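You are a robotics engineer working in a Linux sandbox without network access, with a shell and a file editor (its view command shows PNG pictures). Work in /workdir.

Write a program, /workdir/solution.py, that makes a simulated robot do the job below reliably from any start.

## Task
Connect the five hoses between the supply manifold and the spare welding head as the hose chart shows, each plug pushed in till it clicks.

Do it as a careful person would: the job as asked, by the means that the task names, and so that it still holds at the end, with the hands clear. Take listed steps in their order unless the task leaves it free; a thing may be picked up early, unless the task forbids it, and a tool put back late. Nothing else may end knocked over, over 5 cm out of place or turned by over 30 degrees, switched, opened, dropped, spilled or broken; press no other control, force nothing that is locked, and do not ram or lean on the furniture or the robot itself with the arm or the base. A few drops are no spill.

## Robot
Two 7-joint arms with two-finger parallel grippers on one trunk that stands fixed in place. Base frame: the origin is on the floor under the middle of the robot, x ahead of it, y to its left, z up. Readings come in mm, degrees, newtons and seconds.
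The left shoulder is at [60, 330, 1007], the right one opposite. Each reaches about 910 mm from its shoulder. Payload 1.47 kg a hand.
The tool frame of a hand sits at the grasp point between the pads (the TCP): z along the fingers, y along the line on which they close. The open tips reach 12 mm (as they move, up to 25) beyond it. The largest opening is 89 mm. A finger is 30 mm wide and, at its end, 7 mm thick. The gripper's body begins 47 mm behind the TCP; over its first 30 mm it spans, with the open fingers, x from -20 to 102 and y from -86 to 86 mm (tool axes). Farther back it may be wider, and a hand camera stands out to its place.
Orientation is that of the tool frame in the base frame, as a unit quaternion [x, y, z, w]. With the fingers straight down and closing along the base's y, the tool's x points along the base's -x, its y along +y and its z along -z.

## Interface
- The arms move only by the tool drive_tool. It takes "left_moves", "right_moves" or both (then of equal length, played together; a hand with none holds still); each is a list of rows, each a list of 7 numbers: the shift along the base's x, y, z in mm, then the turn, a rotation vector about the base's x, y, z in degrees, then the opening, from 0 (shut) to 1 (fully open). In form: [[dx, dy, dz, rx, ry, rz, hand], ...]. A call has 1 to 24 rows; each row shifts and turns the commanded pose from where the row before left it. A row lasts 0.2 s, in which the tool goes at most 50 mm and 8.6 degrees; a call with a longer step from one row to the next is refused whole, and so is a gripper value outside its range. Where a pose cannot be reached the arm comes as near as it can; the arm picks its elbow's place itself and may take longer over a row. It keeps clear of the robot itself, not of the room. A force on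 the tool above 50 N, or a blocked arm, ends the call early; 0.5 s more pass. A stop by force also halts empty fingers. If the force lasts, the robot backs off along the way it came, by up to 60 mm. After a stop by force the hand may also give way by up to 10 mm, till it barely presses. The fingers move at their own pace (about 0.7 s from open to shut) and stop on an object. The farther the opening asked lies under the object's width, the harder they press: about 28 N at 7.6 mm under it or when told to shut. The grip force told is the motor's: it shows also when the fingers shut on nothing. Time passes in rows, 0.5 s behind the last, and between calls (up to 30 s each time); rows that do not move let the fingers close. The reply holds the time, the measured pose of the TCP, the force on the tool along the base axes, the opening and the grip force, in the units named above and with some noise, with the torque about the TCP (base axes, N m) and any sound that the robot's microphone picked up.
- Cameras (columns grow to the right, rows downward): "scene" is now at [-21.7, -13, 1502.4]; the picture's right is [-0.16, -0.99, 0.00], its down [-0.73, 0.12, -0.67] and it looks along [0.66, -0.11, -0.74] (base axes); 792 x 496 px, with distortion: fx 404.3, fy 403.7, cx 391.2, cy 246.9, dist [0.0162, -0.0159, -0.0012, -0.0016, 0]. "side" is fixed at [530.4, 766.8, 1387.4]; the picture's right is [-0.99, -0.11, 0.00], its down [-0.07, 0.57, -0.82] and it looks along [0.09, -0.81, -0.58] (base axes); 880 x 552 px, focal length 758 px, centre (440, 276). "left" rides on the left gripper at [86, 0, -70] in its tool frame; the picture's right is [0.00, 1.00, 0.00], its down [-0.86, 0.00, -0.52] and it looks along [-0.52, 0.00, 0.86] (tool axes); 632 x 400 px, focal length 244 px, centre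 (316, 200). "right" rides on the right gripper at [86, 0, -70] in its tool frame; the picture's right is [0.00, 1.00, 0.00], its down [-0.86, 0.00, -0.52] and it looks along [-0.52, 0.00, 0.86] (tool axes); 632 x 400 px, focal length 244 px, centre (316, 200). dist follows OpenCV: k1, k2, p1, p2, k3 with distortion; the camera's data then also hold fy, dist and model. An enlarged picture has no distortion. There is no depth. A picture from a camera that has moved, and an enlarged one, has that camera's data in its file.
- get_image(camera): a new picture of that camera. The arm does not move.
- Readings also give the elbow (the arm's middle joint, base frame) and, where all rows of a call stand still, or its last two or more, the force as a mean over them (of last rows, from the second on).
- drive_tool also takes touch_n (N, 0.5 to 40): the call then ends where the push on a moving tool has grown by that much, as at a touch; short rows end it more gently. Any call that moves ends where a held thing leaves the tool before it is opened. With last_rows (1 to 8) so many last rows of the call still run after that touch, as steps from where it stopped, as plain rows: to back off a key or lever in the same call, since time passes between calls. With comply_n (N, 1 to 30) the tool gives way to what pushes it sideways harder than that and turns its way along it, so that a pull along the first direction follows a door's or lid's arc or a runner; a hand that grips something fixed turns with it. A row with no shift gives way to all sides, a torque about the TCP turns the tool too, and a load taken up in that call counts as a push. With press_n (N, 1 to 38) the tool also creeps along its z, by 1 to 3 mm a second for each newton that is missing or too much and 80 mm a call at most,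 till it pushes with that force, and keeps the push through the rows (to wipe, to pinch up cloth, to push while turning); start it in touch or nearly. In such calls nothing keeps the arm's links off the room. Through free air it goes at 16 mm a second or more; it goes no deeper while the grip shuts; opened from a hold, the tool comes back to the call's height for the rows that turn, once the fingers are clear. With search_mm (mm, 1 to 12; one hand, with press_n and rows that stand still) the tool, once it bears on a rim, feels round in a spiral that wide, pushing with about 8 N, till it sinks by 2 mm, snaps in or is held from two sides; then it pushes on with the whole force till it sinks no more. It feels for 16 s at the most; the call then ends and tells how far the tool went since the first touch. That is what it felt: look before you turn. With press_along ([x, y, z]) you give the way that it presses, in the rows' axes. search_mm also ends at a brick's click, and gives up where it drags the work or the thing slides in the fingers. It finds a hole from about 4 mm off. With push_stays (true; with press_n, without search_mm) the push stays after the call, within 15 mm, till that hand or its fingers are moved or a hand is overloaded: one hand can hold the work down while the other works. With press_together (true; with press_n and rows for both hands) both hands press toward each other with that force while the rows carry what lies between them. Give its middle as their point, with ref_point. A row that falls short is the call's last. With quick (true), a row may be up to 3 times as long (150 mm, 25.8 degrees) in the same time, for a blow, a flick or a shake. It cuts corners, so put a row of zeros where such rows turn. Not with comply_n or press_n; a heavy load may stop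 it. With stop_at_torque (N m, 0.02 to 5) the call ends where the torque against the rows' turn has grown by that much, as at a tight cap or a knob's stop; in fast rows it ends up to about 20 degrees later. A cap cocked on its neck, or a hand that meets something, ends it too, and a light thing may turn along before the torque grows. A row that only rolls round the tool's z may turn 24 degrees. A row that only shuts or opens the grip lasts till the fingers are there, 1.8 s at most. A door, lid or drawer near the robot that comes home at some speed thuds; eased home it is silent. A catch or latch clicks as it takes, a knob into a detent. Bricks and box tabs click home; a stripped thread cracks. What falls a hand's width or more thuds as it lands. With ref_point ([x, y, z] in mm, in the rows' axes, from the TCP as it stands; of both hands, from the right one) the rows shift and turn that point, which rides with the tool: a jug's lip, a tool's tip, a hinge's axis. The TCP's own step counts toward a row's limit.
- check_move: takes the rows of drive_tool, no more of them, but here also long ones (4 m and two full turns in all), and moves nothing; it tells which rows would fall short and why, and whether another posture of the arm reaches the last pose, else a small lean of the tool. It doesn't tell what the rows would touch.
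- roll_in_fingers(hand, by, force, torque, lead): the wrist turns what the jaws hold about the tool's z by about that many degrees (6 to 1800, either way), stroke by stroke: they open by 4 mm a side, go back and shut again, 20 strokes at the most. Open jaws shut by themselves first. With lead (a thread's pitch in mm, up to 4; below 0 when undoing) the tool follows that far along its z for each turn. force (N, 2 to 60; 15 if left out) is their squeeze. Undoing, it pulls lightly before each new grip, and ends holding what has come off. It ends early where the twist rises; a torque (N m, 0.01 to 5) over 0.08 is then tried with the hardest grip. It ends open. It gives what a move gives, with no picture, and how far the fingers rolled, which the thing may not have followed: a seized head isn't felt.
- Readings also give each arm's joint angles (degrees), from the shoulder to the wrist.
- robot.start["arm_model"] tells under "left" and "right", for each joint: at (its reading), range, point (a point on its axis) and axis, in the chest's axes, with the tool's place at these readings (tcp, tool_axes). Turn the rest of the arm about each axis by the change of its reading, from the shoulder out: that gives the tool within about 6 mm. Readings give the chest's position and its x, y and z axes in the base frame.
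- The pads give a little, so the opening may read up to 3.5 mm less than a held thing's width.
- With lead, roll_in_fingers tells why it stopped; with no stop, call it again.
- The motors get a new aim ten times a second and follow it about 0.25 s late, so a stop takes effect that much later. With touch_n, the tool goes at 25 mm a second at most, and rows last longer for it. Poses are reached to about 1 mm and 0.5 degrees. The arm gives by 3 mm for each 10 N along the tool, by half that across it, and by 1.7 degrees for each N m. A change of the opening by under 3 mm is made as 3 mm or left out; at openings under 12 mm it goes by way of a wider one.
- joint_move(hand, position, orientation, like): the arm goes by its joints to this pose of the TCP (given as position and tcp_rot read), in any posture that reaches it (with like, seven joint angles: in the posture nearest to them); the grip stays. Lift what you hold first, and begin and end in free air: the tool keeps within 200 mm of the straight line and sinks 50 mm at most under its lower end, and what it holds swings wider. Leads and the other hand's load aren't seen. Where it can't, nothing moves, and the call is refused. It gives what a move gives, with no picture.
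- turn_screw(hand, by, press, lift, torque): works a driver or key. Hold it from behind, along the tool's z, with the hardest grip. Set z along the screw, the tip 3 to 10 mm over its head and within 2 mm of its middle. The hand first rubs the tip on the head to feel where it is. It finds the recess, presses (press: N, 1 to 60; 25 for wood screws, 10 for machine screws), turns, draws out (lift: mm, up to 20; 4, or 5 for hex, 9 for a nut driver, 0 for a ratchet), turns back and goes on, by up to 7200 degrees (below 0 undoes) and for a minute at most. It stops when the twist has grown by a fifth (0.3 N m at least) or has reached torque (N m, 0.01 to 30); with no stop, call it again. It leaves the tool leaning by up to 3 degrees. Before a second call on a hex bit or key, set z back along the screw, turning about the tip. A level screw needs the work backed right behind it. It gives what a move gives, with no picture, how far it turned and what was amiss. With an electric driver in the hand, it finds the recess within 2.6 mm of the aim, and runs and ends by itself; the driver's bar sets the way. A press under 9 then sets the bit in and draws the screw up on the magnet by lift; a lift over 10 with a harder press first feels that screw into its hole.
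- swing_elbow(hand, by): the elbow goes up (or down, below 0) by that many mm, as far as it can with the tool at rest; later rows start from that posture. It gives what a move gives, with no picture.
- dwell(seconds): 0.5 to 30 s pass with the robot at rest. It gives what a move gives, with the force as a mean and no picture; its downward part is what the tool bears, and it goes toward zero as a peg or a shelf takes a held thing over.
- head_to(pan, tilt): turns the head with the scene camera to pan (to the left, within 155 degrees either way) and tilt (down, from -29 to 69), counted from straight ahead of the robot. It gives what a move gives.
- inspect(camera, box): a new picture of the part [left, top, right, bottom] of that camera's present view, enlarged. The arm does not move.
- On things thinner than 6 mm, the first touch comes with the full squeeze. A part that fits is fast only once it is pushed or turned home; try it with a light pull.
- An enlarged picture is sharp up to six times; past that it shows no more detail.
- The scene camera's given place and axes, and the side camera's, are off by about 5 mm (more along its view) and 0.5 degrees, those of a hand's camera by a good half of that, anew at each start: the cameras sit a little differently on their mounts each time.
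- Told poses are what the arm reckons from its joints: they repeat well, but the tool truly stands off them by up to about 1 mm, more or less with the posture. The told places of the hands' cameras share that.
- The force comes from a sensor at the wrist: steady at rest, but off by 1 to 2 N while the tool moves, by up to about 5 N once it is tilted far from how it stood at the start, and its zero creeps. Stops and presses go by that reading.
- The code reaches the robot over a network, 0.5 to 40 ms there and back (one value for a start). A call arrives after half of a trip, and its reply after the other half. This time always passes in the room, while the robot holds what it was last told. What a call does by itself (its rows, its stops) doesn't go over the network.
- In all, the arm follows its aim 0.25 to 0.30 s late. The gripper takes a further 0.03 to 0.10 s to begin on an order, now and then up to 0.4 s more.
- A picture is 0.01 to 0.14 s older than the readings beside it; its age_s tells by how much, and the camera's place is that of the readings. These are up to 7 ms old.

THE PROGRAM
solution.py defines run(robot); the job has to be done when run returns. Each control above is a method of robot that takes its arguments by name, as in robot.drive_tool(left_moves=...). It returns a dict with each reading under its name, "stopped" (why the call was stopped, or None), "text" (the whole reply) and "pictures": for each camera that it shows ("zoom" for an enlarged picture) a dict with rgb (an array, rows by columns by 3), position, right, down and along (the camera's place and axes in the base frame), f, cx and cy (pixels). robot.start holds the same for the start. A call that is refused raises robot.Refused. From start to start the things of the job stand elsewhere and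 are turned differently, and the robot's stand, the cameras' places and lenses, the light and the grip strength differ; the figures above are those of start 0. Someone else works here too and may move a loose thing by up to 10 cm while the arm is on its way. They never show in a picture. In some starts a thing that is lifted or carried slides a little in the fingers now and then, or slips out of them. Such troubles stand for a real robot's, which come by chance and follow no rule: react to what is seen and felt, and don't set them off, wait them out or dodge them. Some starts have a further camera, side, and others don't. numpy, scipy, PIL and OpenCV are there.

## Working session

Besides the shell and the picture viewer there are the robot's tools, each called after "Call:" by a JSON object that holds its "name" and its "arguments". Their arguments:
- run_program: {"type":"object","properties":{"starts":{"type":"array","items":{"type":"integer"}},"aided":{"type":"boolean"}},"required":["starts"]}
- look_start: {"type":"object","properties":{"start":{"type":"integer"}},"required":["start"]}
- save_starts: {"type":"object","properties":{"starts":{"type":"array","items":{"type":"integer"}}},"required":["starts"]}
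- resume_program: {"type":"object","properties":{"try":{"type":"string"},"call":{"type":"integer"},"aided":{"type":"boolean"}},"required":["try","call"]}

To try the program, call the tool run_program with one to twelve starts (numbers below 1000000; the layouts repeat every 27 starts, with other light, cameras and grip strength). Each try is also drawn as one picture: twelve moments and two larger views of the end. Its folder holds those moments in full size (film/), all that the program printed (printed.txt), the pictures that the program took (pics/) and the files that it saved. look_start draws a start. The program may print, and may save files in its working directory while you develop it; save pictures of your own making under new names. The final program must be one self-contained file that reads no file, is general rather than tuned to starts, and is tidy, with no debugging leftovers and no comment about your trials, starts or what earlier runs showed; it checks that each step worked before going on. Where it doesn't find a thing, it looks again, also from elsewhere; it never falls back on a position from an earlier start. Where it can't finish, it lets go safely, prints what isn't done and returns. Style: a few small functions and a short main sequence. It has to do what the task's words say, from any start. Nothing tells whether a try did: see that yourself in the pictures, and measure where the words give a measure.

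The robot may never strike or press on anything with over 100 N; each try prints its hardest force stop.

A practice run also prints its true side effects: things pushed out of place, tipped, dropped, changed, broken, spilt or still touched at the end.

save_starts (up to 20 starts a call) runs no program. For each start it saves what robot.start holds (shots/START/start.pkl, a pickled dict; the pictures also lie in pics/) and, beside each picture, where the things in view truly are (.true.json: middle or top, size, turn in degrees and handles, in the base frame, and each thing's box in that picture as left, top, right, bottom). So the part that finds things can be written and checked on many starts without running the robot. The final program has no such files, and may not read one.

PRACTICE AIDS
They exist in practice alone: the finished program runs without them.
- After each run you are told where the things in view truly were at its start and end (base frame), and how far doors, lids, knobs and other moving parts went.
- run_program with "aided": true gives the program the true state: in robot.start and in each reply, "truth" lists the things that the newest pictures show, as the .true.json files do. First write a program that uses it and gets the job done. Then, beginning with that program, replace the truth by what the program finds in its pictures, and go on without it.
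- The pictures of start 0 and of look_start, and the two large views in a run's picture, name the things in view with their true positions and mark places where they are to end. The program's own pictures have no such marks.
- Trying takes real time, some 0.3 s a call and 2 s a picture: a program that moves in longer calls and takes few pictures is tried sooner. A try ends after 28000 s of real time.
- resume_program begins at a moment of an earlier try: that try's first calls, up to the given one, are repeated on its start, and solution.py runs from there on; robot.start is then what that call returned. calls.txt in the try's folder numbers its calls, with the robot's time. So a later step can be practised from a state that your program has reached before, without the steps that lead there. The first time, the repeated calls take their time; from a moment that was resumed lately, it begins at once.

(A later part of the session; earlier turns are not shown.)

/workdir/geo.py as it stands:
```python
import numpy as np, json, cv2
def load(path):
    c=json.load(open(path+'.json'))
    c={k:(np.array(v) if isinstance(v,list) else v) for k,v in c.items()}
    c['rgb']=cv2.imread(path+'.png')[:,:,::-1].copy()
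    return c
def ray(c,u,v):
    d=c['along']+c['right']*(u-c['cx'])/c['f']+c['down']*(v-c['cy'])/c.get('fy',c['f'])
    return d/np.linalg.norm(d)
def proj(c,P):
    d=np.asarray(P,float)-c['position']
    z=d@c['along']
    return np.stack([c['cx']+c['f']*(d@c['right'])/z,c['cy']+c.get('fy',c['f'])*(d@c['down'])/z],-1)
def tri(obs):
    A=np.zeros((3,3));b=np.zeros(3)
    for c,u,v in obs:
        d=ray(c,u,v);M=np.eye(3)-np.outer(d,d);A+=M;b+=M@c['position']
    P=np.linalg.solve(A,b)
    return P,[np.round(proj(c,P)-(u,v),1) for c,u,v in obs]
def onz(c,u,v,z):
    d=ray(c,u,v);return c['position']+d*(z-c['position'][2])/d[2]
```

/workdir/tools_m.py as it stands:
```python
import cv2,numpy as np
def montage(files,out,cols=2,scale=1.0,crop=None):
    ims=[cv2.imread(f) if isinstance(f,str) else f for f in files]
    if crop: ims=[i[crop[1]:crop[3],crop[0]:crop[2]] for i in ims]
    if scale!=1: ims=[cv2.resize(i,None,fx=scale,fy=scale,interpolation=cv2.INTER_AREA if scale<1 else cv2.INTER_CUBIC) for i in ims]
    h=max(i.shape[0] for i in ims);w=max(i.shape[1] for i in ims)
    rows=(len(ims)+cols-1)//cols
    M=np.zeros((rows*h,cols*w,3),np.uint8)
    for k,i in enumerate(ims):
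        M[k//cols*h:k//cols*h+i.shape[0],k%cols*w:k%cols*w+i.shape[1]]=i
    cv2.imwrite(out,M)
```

View /workdir/tmp/a.png

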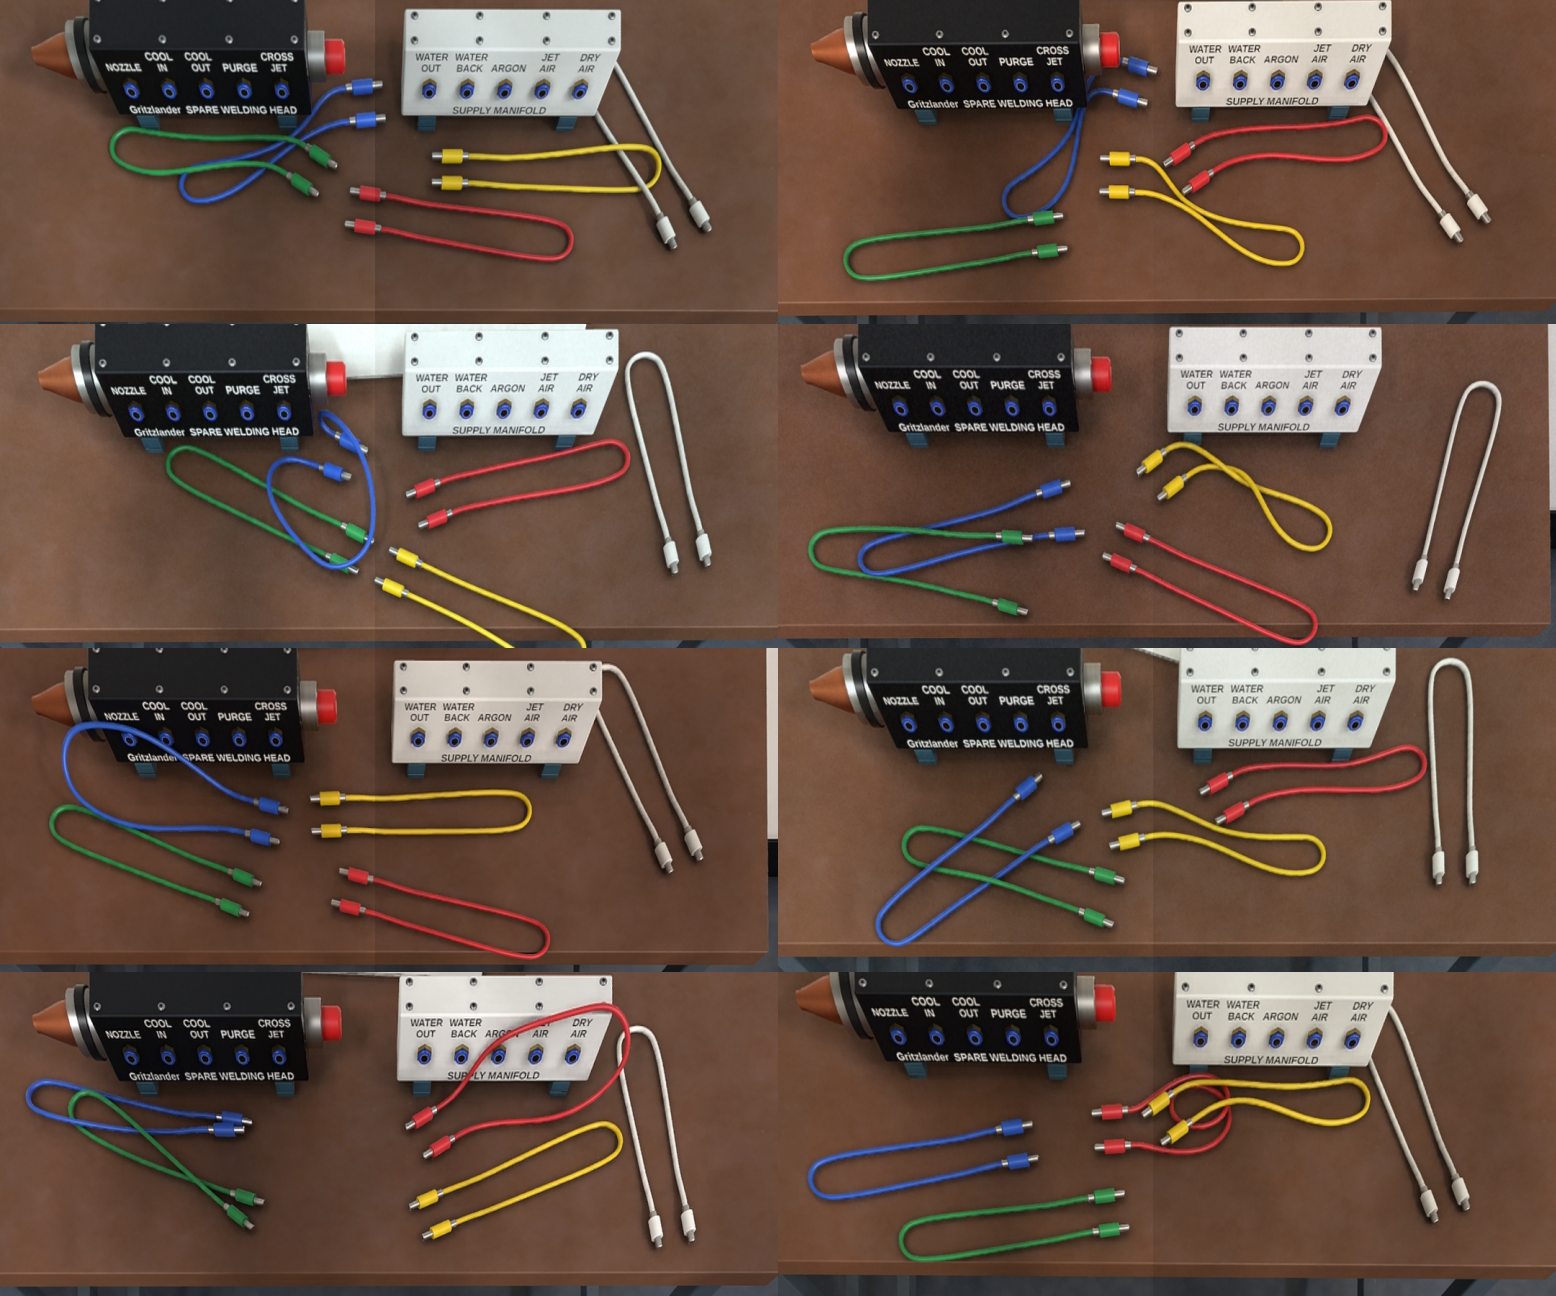

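```bash
cd /workdir; python3 -c "
from tools_m import *
ims=[]
for s in (4,8,17):
    for n in ('013_zoom','016_left','021_zoom','026_right'): ims.append(f'runs/012_start{s}/pics/{n}.png')
montage(ims,'tmp/a.png',cols=4,scale=0.6)"
python3 - <<'E'
import sys;sys.path.insert(0,'/workdir')
from geo import *
import json
np.set_printoptions(precision=2,suppress=True,linewidth=200)
for s in (2,4,8,17):
    T={}
    for cam in ('scene','left','right','side'):
        for t in json.load(open(f'/workdir/shots/{s}/pics/000_{cam}.true.json'))['things']:
            if 'plug' in t['name']: T[tuple(t['centre'])]=t['name'].split()[0]
    for n in ('009_zoom','010_zoom','016_left','023_right','026_right'):
        c=load(f'/workdir/runs/012_start{s}/pics/{n}');im=c['rgb'].astype(float)
        X,Y=np.meshgrid(np.arange(500,700,5.),np.arange(-500,500,5.));p=proj(c,np.stack([X,Y,X*0+740],-1)).reshape(-1,2).astype(int)
        ok=(p[:,0]>=0)&(p[:,1]>=0)&(p[:,0]<im.shape[1])&(p[:,1]<im.shape[0]*(1 if 'zoom' in n else .58))
        tab=np.median(im[p[ok,1],p[ok,0]],0)
        o=f'{s} {n} table {tab.astype(int)} '
        seen=set()
        for P,name in T.items():
            u,v=proj(c,P).astype(int)
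            if name in seen or not(15<u<im.shape[1]-15 and 15<v<im.shape[0]*(.9 if 'zoom' in n else .55)): continue
            w=im[v-14:v+15,u-14:u+15].reshape(-1,3);r=w/tab
            sc={'blue':r[:,2]-r[:,0],'green':r[:,1]-r[:,0],'red':r[:,0]-r[:,1],'yellow':r[:,1]-r[:,2],'white':r[:,2]}[name]
            o+=f'{name[0]}{np.median(w[np.argsort(-sc)[:90]],0).astype(int)} ';seen.add(name)
        print(o)
E
```

```text
2 009_zoom table [97 72 58] b[ 74 108 196] r[190  54  59] g[ 38 122  66] 
2 010_zoom table [94 68 53] b[ 60  88 164] r[162  45  50] y[196 170  30] w[219 225 219] 
2 016_left table [117  85  69] 
2 023_right table [110  78  62] y[238 198  22] 
2 026_right table [113  80  60] w[255 255 243] 
4 009_zoom table [103  79  63] b[ 60 108 222] r[228  65  74] g[ 63 175 100] y[246 230  58] 
4 010_zoom table [105  78  63] b[ 54  98 201] r[216  59  67] g[ 59 164  94] y[238 217  41] w[229 241 238] 
4 016_left table [166 121  95] 
4 023_right table [104  78  57] r[181  51  52] y[184 167  33] 
4 026_right table [96 71 52] w[200 216 204] 
8 009_zoom table [92 62 47] b[ 41  71 149] r[197  49  52] g[ 41 119  61] y[198 157  20] 
8 010_zoom table [94 63 48] r[179  43  46] w[205 194 182] 
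8 016_left table [133 100  79] b[ 68 121 234] g[ 76 206 113] 
8 023_right table [110  81  66] 
8 026_right table [98 72 58] w[230 236 232] 
17 009_zoom table [89 63 49] b[ 50  75 149] r[203  52  58] g[ 46 113  64] y[230 190  35] 
17 010_zoom table [101  70  55] r[204  53  58] y[234 193  33] w[248 243 235] 
17 016_left table [131 108  92] b[ 63 123 252] g[ 93 225 143] 
17 023_right table [119  87  72] r[230  65  72] y[233 205  46] 
17 026_right table [120  88  72] 
```

View /workdir/tmp/a.png

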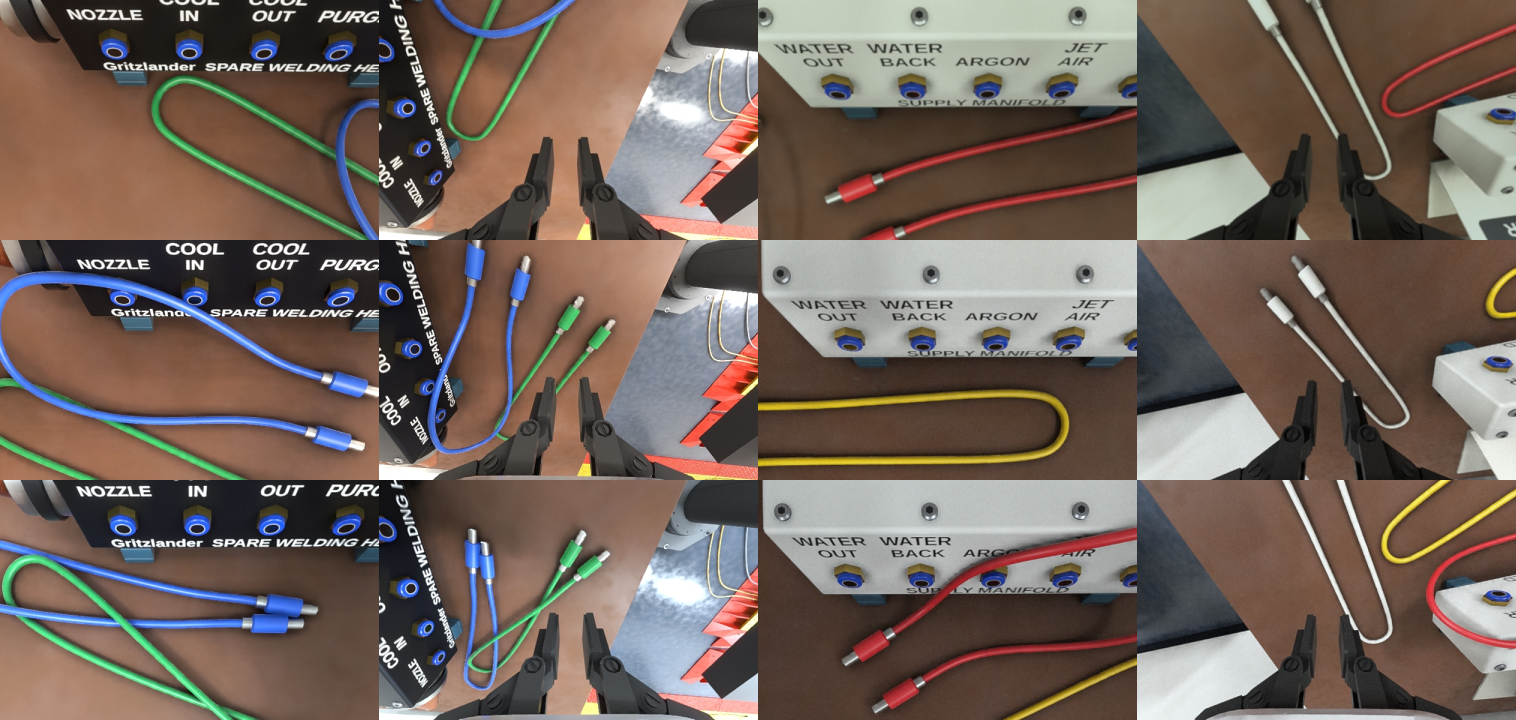

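```bash
cd /workdir; python3 - <<'E'
from geo import *
from tools_m import *
ims=[]
for s in list(range(12,27))+[2,5,7]:
    im=cv2.imread(f'shots/{s}/pics/000_scene.png');i=im.astype(int)
    m=((i[...,2]>130)&(i[...,1]>110)&(i[...,0]<60));m[205:]=0
    v,u=np.nonzero(m);u,v=int(np.median(u)),int(np.median(v))
    if s in (2,5,7): continue
    ims.append(im[max(0,v-72):v+95,max(0,u-120):u+190])
montage(ims,'tmp/a.png',cols=5)
E
```

```text
numpy/_core/fromnumeric.py:3860: RuntimeWarning: Mean of empty slice.
  return _methods._mean(a, axis=axis, dtype=dtype,
numpy/_core/_methods.py:144: RuntimeWarning: invalid value encountered in scalar divide
  ret = ret.dtype.type(ret / rcount)
Traceback (most recent call last):
  File "<stdin>", line 7, in <module>
ValueError: cannot convert float NaN to integer
```

View /workdir/tmp/a.png

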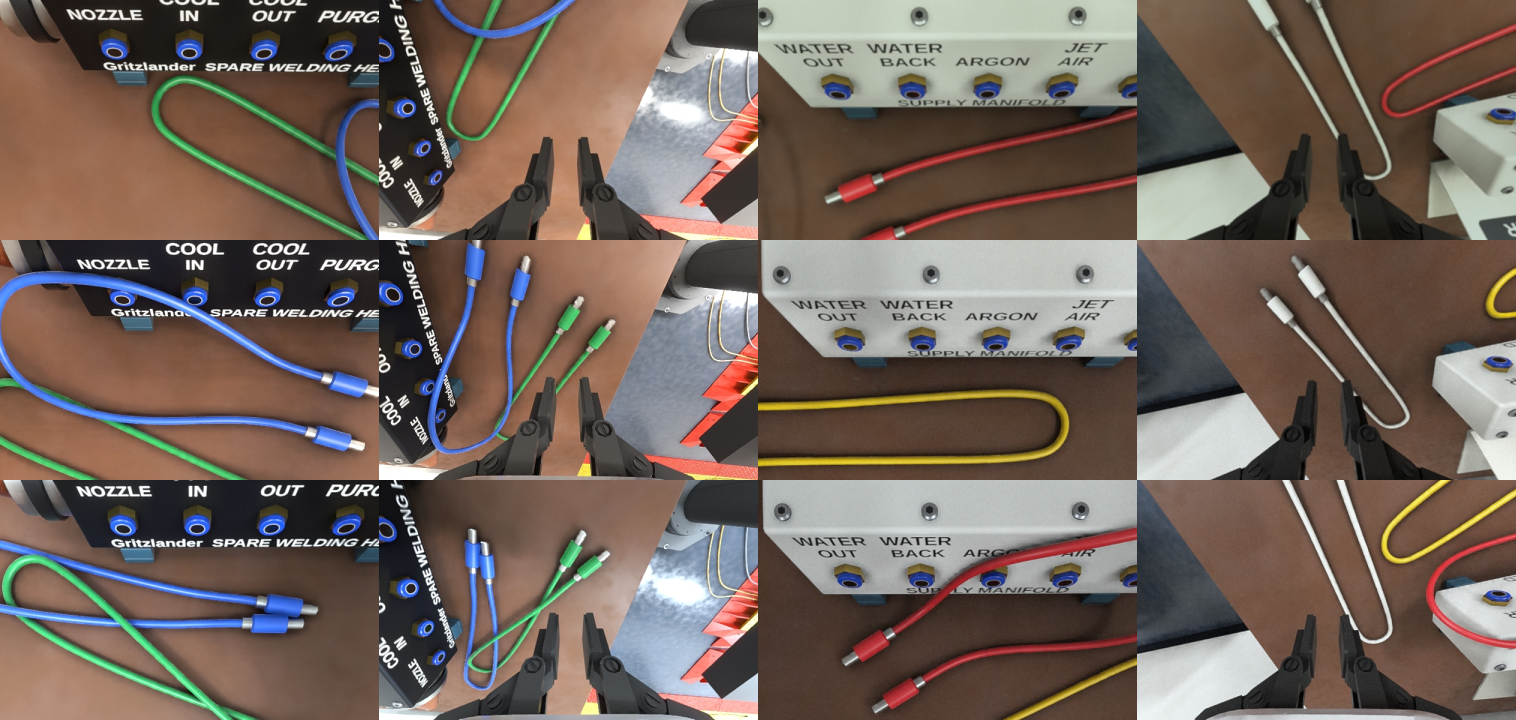

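```bash
cd /workdir && ls && cat explib.py && cat geo.py tools_m.py && cat exp.py && ls runs
```

```text
exp.py
explib.py
geo.py
pics
runs
shots
solution.py
start0
tmp
tools_m.py
import numpy as np, pickle
from scipy.spatial.transform import Rotation as Rot
DOWN=Rot.from_quat([0,1,0,0])
def unit(v): v=np.asarray(v,float); return v/np.linalg.norm(v)
def RZ(a): return Rot.from_euler('z',a,degrees=True)
def RY(a): return Rot.from_euler('y',a,degrees=True)
def RX(a): return Rot.from_euler('x',a,degrees=True)
def tool(az,tilt=15,roll=0):
    # camera on the tip side
    return RZ(az)*RX(roll)*RY(-tilt)*RZ(180)*DOWN
class B:
    def __init__(s,robot):
        s.r=robot;s.st=dict(robot.start);s.g={'left':1.,'right':1.}
    def pose(s,h): return np.array(s.st[h+'_position']),Rot.from_quat(s.st[h+'_tcp_rot'])
    def rows(s,h,rows,tag='',**k):
        r=s.r.drive_tool(**{h+'_moves':[list(map(float,x)) for x in rows]},**k);s.st.update(r);s.g[h]=rows[-1][6]
        s.say(h,r,tag);return r
    def say(s,h,r,tag=''):
        extra=[l for l in r['text'].split('\n') if not l.startswith(('left_','right_','chest','head pan','clock','left joints','right joints'))]
        print(tag,r['clock'],h,r[h+'_position'],'F',r[h+'_contact_force'],'T',r[h+'_ft_torque'],'gap',r[h+'_finger_gap'],'rot',np.round((Rot.from_quat(r[h+'_tcp_rot'])*tool(0,0).inv()).as_rotvec(degrees=True),1),[e[:110] for e in extra])
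    def move(s,h,p=None,R=None,g=None,step=40,rv=None,tag='',**k):
        p0,R0=s.pose(h)
        g=s.g[h] if g is None else g
        d=np.zeros(3) if p is None else np.array(p)-p0
        if rv is None: rv=np.zeros(3) if R is None else (R*R0.inv()).as_rotvec(degrees=True)
        rv=np.array(rv,float)
        n=int(max(1,np.ceil(np.linalg.norm(d)/step),np.ceil(np.linalg.norm(rv)/8)))
        rows=[[*(d/n),*(rv/n),g]]*n
        for i in range(0,n,24):
            r=s.rows(h,rows[i:i+24],tag,**k)
            if r['stopped']: break
        return r
    def grip(s,h,g): return s.rows(h,[[0,0,0,0,0,0,g]],'grip')
    def pic(s,c): return s.r.get_image(camera=c)['pictures'][c]
    def zoom(s,c,b): return s.r.inspect(camera=c,box=[int(x) for x in b])['pictures']['zoom']
    def zoomat(s,c,P,w):
        cam=s.pic(c);d=np.asarray(P)-cam['position'];z=d@cam['along'];u=cam['cx']+cam['f']*(d@cam['right'])/z;v=cam['cy']+cam['f']*(d@cam['down'])/z
        H,W=cam['rgb'].shape[:2];h=w*H/W
        u=np.clip(u,w/2,W-w/2);v=np.clip(v,h/2,H-h/2)
        return s.zoom(c,[u-w/2,v-h/2,u+w/2,v+h/2])
import numpy as np, json, cv2
def load(path):
    c=json.load(open(path+'.json'))
    c={k:(np.array(v) if isinstance(v,list) else v) for k,v in c.items()}
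    c['rgb']=cv2.imread(path+'.png')[:,:,::-1].copy()
    return c
def ray(c,u,v):
    d=c['along']+c['right']*(u-c['cx'])/c['f']+c['down']*(v-c['cy'])/c.get('fy',c['f'])
    return d/np.linalg.norm(d)
def proj(c,P):
    d=np.asarray(P,float)-c['position']
    z=d@c['along']
    return np.stack([c['cx']+c['f']*(d@c['right'])/z,c['cy']+c.get('fy',c['f'])*(d@c['down'])/z],-1)
def tri(obs):
    A=np.zeros((3,3));b=np.zeros(3)
    for c,u,v in obs:
        d=ray(c,u,v);M=np.eye(3)-np.outer(d,d);A+=M;b+=M@c['position']
    P=np.linalg.solve(A,b)
    return P,[np.round(proj(c,P)-(u,v),1) for c,u,v in obs]
def onz(c,u,v,z):
    d=ray(c,u,v);return c['position']+d*(z-c['position'][2])/d[2]
import cv2,numpy as np
def montage(files,out,cols=2,scale=1.0,crop=None):
    ims=[cv2.imread(f) if isinstance(f,str) else f for f in files]
    if crop: ims=[i[crop[1]:crop[3],crop[0]:crop[2]] for i in ims]
    if scale!=1: ims=[cv2.resize(i,None,fx=scale,fy=scale,interpolation=cv2.INTER_AREA if scale<1 else cv2.INTER_CUBIC) for i in ims]
    h=max(i.shape[0] for i in ims);w=max(i.shape[1] for i in ims)
    rows=(len(ims)+cols-1)//cols
    M=np.zeros((rows*h,cols*w,3),np.uint8)
    for k,i in enumerate(ims):
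        M[k//cols*h:k//cols*h+i.shape[0],k%cols*w:k%cols*w+i.shape[1]]=i
    cv2.imwrite(out,M)
def run(robot):
    b=B(robot)
    b.say=lambda *a:None
    b.move('left',[360,400,1000],rv=[0,0,90]);b.move('left',[340,480,1000],tool(0,0))
    b.move('right',[360,-400,1000],rv=[0,0,-90]);b.move('right',[340,-480,1000],tool(0,0))
    robot.head_to(pan=0,tilt=50)
    b.pic('scene')
    b.zoom('scene',[140,140,420,315]);b.zoom('scene',[372,140,652,315])
    b.move('left',[560,270,900],tool(0,30));b.pic('left');b.zoom('left',[166,0,466,190])
    b.move('left',[580,220,850],tool(-80,0),g=20/89);b.pic('left')
    b.move('left',[340,480,1000],tool(0,0))
    b.move('right',[590,-130,900],tool(0,30));b.pic('right');b.zoom('right',[166,0,466,190])
    b.move('right',[590,-130,850],tool(90,0),g=20/89);b.pic('right')
    b.move('right',[700,-420,850],tool(165,0));b.pic('right')
003_start0
004_start0
005_start0
006_start0
007_start0
008_start0
009_start0
010_start0
011_start0
012_start14
012_start17
012_start19
012_start2
012_start3
012_start4
012_start7
012_start8
```

View /workdir/start0/pics/000_scene.png

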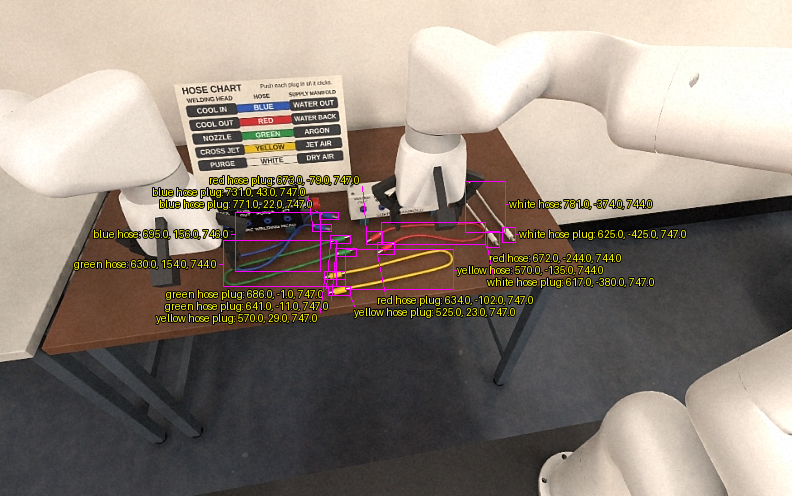

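```bash
cd /workdir && cat tmp/ortho.py; ls runs/012_start2/pics; cat runs/012_start2/pics/009_zoom.json; python3 -c "
from tools_m import *
montage(['runs/012_start%d/pics/%s.png'%(s,n) for s in (2,8) for n in ('009_zoom','010_zoom')],'tmp/a.png',2,1.0)"
```

```text
import sys;sys.path.insert(0,'/workdir')
from geo import *
from tools_m import *
import glob
outs=[]
for s in [2,3,4,7,8,14,17,19]:
    z=sorted(glob.glob(f'runs/012_start{s}/pics/*zoom.png'))[:2]
    X,Y=np.meshgrid(np.arange(900,450,-1.),np.arange(520,-560,-1.),indexing='ij')
    P=np.stack([X,Y,X*0+745],-1);im=np.zeros(X.shape+(3,),np.uint8)
    for f,m in zip(z,(Y>=0,Y<0)):
        c=load(f[:-4]);p=proj(c,P).astype(np.float32)
        w=cv2.remap(c['rgb'],p[...,0]-.5,p[...,1]-.5,cv2.INTER_LINEAR);im[m]=w[m]
    outs.append(im[:,:,::-1])
montage(outs,'tmp/a.png',cols=2,scale=0.72)
000_left.json
000_left.png
000_right.json
000_right.png
000_scene.json
000_scene.png
000_side.json
000_side.png
008_scene.json
008_scene.png
009_zoom.json
009_zoom.png
010_zoom.json
010_zoom.png
012_left.json
012_left.png
013_zoom.json
013_zoom.png
016_left.json
016_left.png
020_right.json
020_right.png
021_zoom.json
021_zoom.png
023_right.json
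023_right.png
026_right.json
026_right.png
{"position": [-22.6, -0.1, 1499.5], "right": [-0.0012, -1.0, 0.0], "down": [-0.7652, 0.0009, -0.6437], "along": [0.6437, -0.0008, -0.7652], "f": 1164.1, "cx": 709.8, "cy": 303.9, "age_s": 0.047}
```

View /workdir/tmp/a.png

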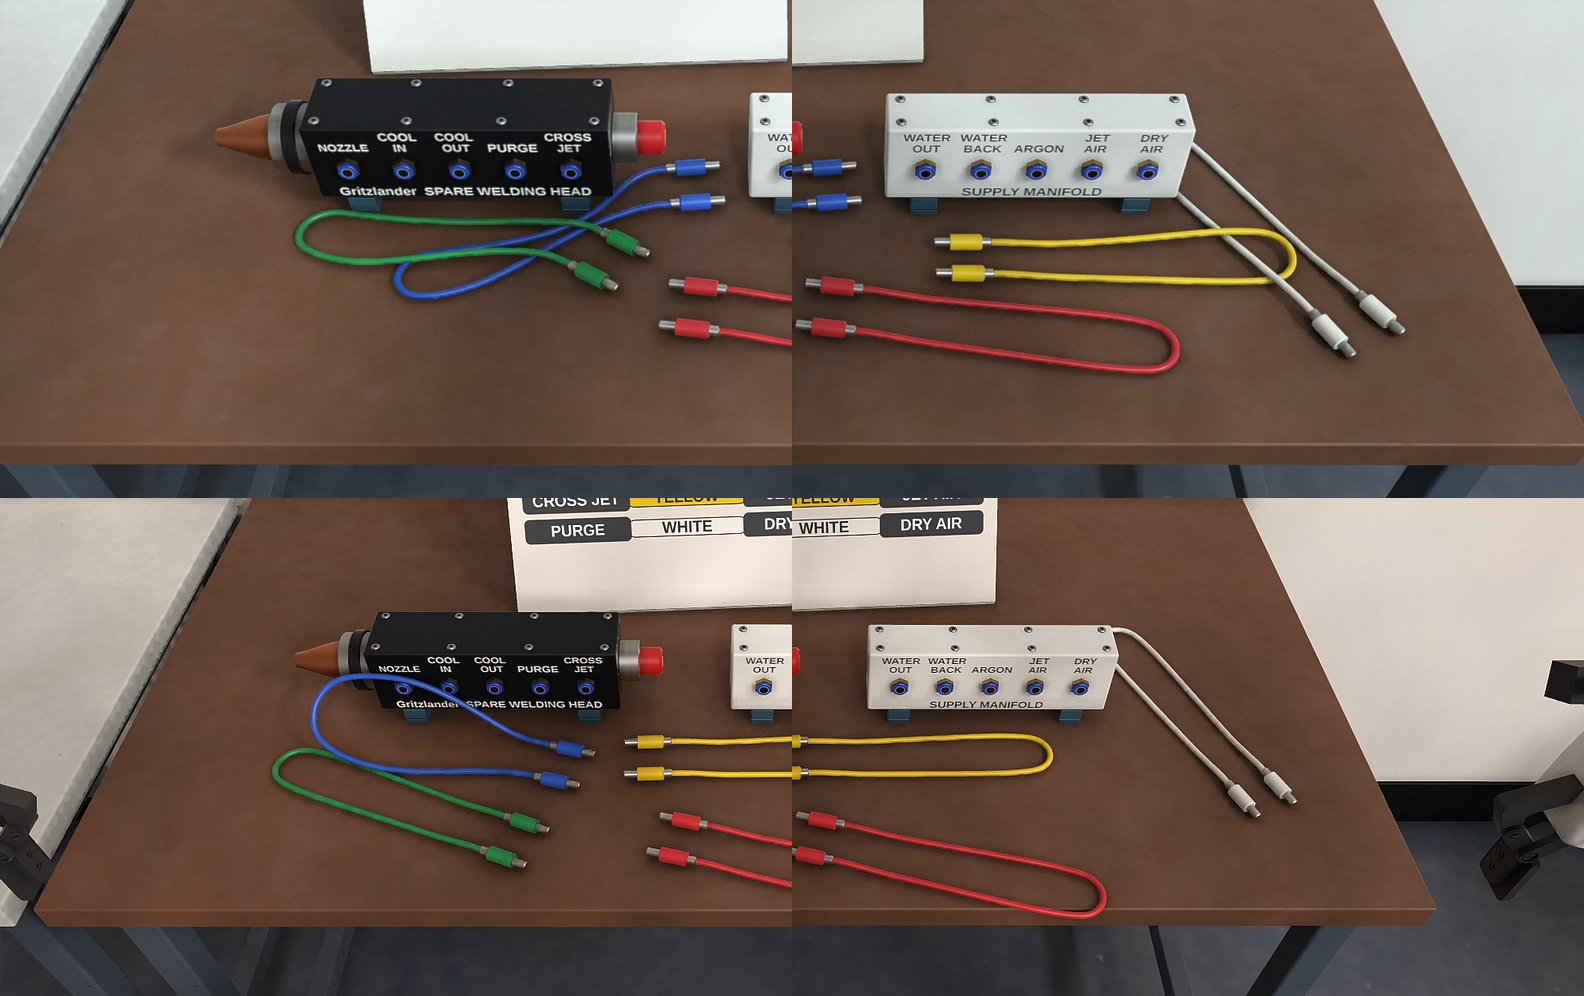

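```bash
cd /workdir && ls shots/12/pics; cat shots/12/pics/000_scene.json; echo; python3 -c "
import json
t=json.load(open('shots/12/pics/000_scene.true.json'))
print(t.keys() if isinstance(t,dict) else type(t))
for x in t['things']: print(x)
"
cat > tmp/charts.py <<'E'
import sys;sys.path.insert(0,'/workdir')
from geo import *
from tools_m import *
import os
outs=[]
for s in [12,13,16,20,21,22,23,24,25,26]:
    c=load(f'shots/{s}/pics/000_scene')
    p=proj(c,[[900,430,1100],[900,-330,1100],[700,430,740],[700,-330,740]])
    x0,y0=np.maximum(p.min(0).astype(int),0);x1,y1=p.max(0).astype(int)
    im=c['rgb'][y0:y1,x0:x1,::-1]
    outs.append(cv2.resize(im,(760,440),interpolation=cv2.INTER_CUBIC))
montage(outs[:6],'tmp/a.png',cols=2)
montage(outs[6:],'tmp/b.png',cols=2)
E
python3 tmp/charts.py
```

```text
000_left.json
000_left.png
000_left.true.json
000_right.json
000_right.png
000_right.true.json
000_scene.json
000_scene.png
000_scene.true.json
000_side.json
000_side.png
000_side.true.json
{"position": [-21.1, 4.0, 1501.9], "right": [0.0496, -0.9988, 0.0], "down": [-0.7448, -0.037, -0.6662], "along": [0.6654, 0.033, -0.7457], "f": 344.9, "cx": 391.2, "cy": 246.9, "fy": 344.3, "dist": [0.0162, -0.0159, -0.0012, -0.0016, 0], "model": "radial", "age_s": 0.049}
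dict_keys(['time_s', 'things'])
{'name': 'blue hose', 'centre': [706.0, 203.0, 744.0], 'corners': [[722.0, 322.0, 743.0], [689.0, 324.0, 743.0], [674.0, 79.0, 747.0], [716.0, 60.0, 747.0]], 'top_z': 747.0, 'box': [300, 227, 381, 244]}
{'name': 'blue hose plug', 'centre': [705.0, 36.0, 747.0], 'size': [14.0, 14.0, 42.0], 'yaw': -27.0, 'tilt': 90, 'foot_top_z': [740.0, 754.0], 'box': [381, 232, 396, 240]}
{'name': 'blue hose plug', 'centre': [663.0, 55.0, 747.0], 'size': [14.0, 14.0, 42.0], 'yaw': 156.0, 'tilt': 90, 'foot_top_z': [740.0, 754.0], 'box': [373, 242, 390, 250]}
{'name': 'red hose', 'centre': [522.0, -144.0, 744.0], 'corners': [[514.0, -6.0, 747.0], [493.0, -262.0, 743.0], [525.0, -266.0, 743.0], [560.0, -11.0, 747.0]], 'top_z': 747.0, 'box': [402, 274, 502, 303]}
{'name': 'red hose plug', 'centre': [517.0, 21.0, 747.0], 'size': [14.0, 14.0, 42.0], 'yaw': 34.0, 'tilt': 90, 'foot_top_z': [740.0, 754.0], 'box': [384, 284, 403, 290]}
{'name': 'red hose plug', 'centre': [563.0, 16.0, 747.0], 'size': [14.0, 14.0, 42.0], 'yaw': 136.0, 'tilt': 90, 'foot_top_z': [740.0, 754.0], 'box': [387, 271, 405, 277]}
{'name': 'green hose', 'centre': [488.0, 393.0, 735.0], 'corners': [[463.0, 511.0, 729.0], [446.0, 507.0, 708.0], [506.0, 257.0, 748.0], [549.0, 271.0, 747.0]], 'top_z': 748.0, 'box': [203, 273, 303, 313]}
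{'name': 'green hose plug', 'centre': [558.0, 246.0, 747.0], 'size': [14.0, 14.0, 42.0], 'yaw': 20.0, 'tilt': 90, 'foot_top_z': [737.0, 757.0], 'box': [301, 268, 320, 276]}
{'name': 'green hose plug', 'centre': [514.0, 231.0, 747.0], 'size': [14.0, 14.0, 42.0], 'yaw': 19.0, 'tilt': 89, 'foot_top_z': [737.0, 757.0], 'box': [303, 282, 321, 288]}
{'name': 'yellow hose', 'centre': [591.0, -282.0, 744.0], 'corners': [[590.0, -147.0, 747.0], [551.0, -394.0, 743.0], [588.0, -401.0, 743.0], [636.0, -149.0, 747.0]], 'top_z': 747.0, 'box': [452, 255, 547, 287]}
{'name': 'yellow hose plug', 'centre': [592.0, -120.0, 747.0], 'size': [14.0, 14.0, 42.0], 'yaw': 166.0, 'tilt': 90, 'foot_top_z': [740.0, 754.0], 'box': [435, 265, 453, 271]}
{'name': 'yellow hose plug', 'centre': [638.0, -122.0, 747.0], 'size': [14.0, 14.0, 42.0], 'yaw': 140.0, 'tilt': 90, 'foot_top_z': [740.0, 754.0], 'box': [435, 253, 453, 259]}
{'name': 'white hose', 'centre': [784.0, -392.0, 744.0], 'corners': [[902.0, -361.0, 743.0], [646.0, -386.0, 747.0], [652.0, -432.0, 747.0], [906.0, -394.0, 743.0]], 'top_z': 747.0, 'box': [524, 242, 548, 255]}
{'name': 'white hose plug', 'centre': [625.0, -435.0, 747.0], 'size': [14.0, 14.0, 42.0], 'yaw': 146.0, 'tilt': 90, 'foot_top_z': [740.0, 754.0], 'box': [547, 254, 556, 270]}
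{'name': 'white hose plug', 'centre': [620.0, -389.0, 747.0], 'size': [14.0, 14.0, 42.0], 'yaw': 103.0, 'tilt': 90, 'foot_top_z': [740.0, 754.0]}
```

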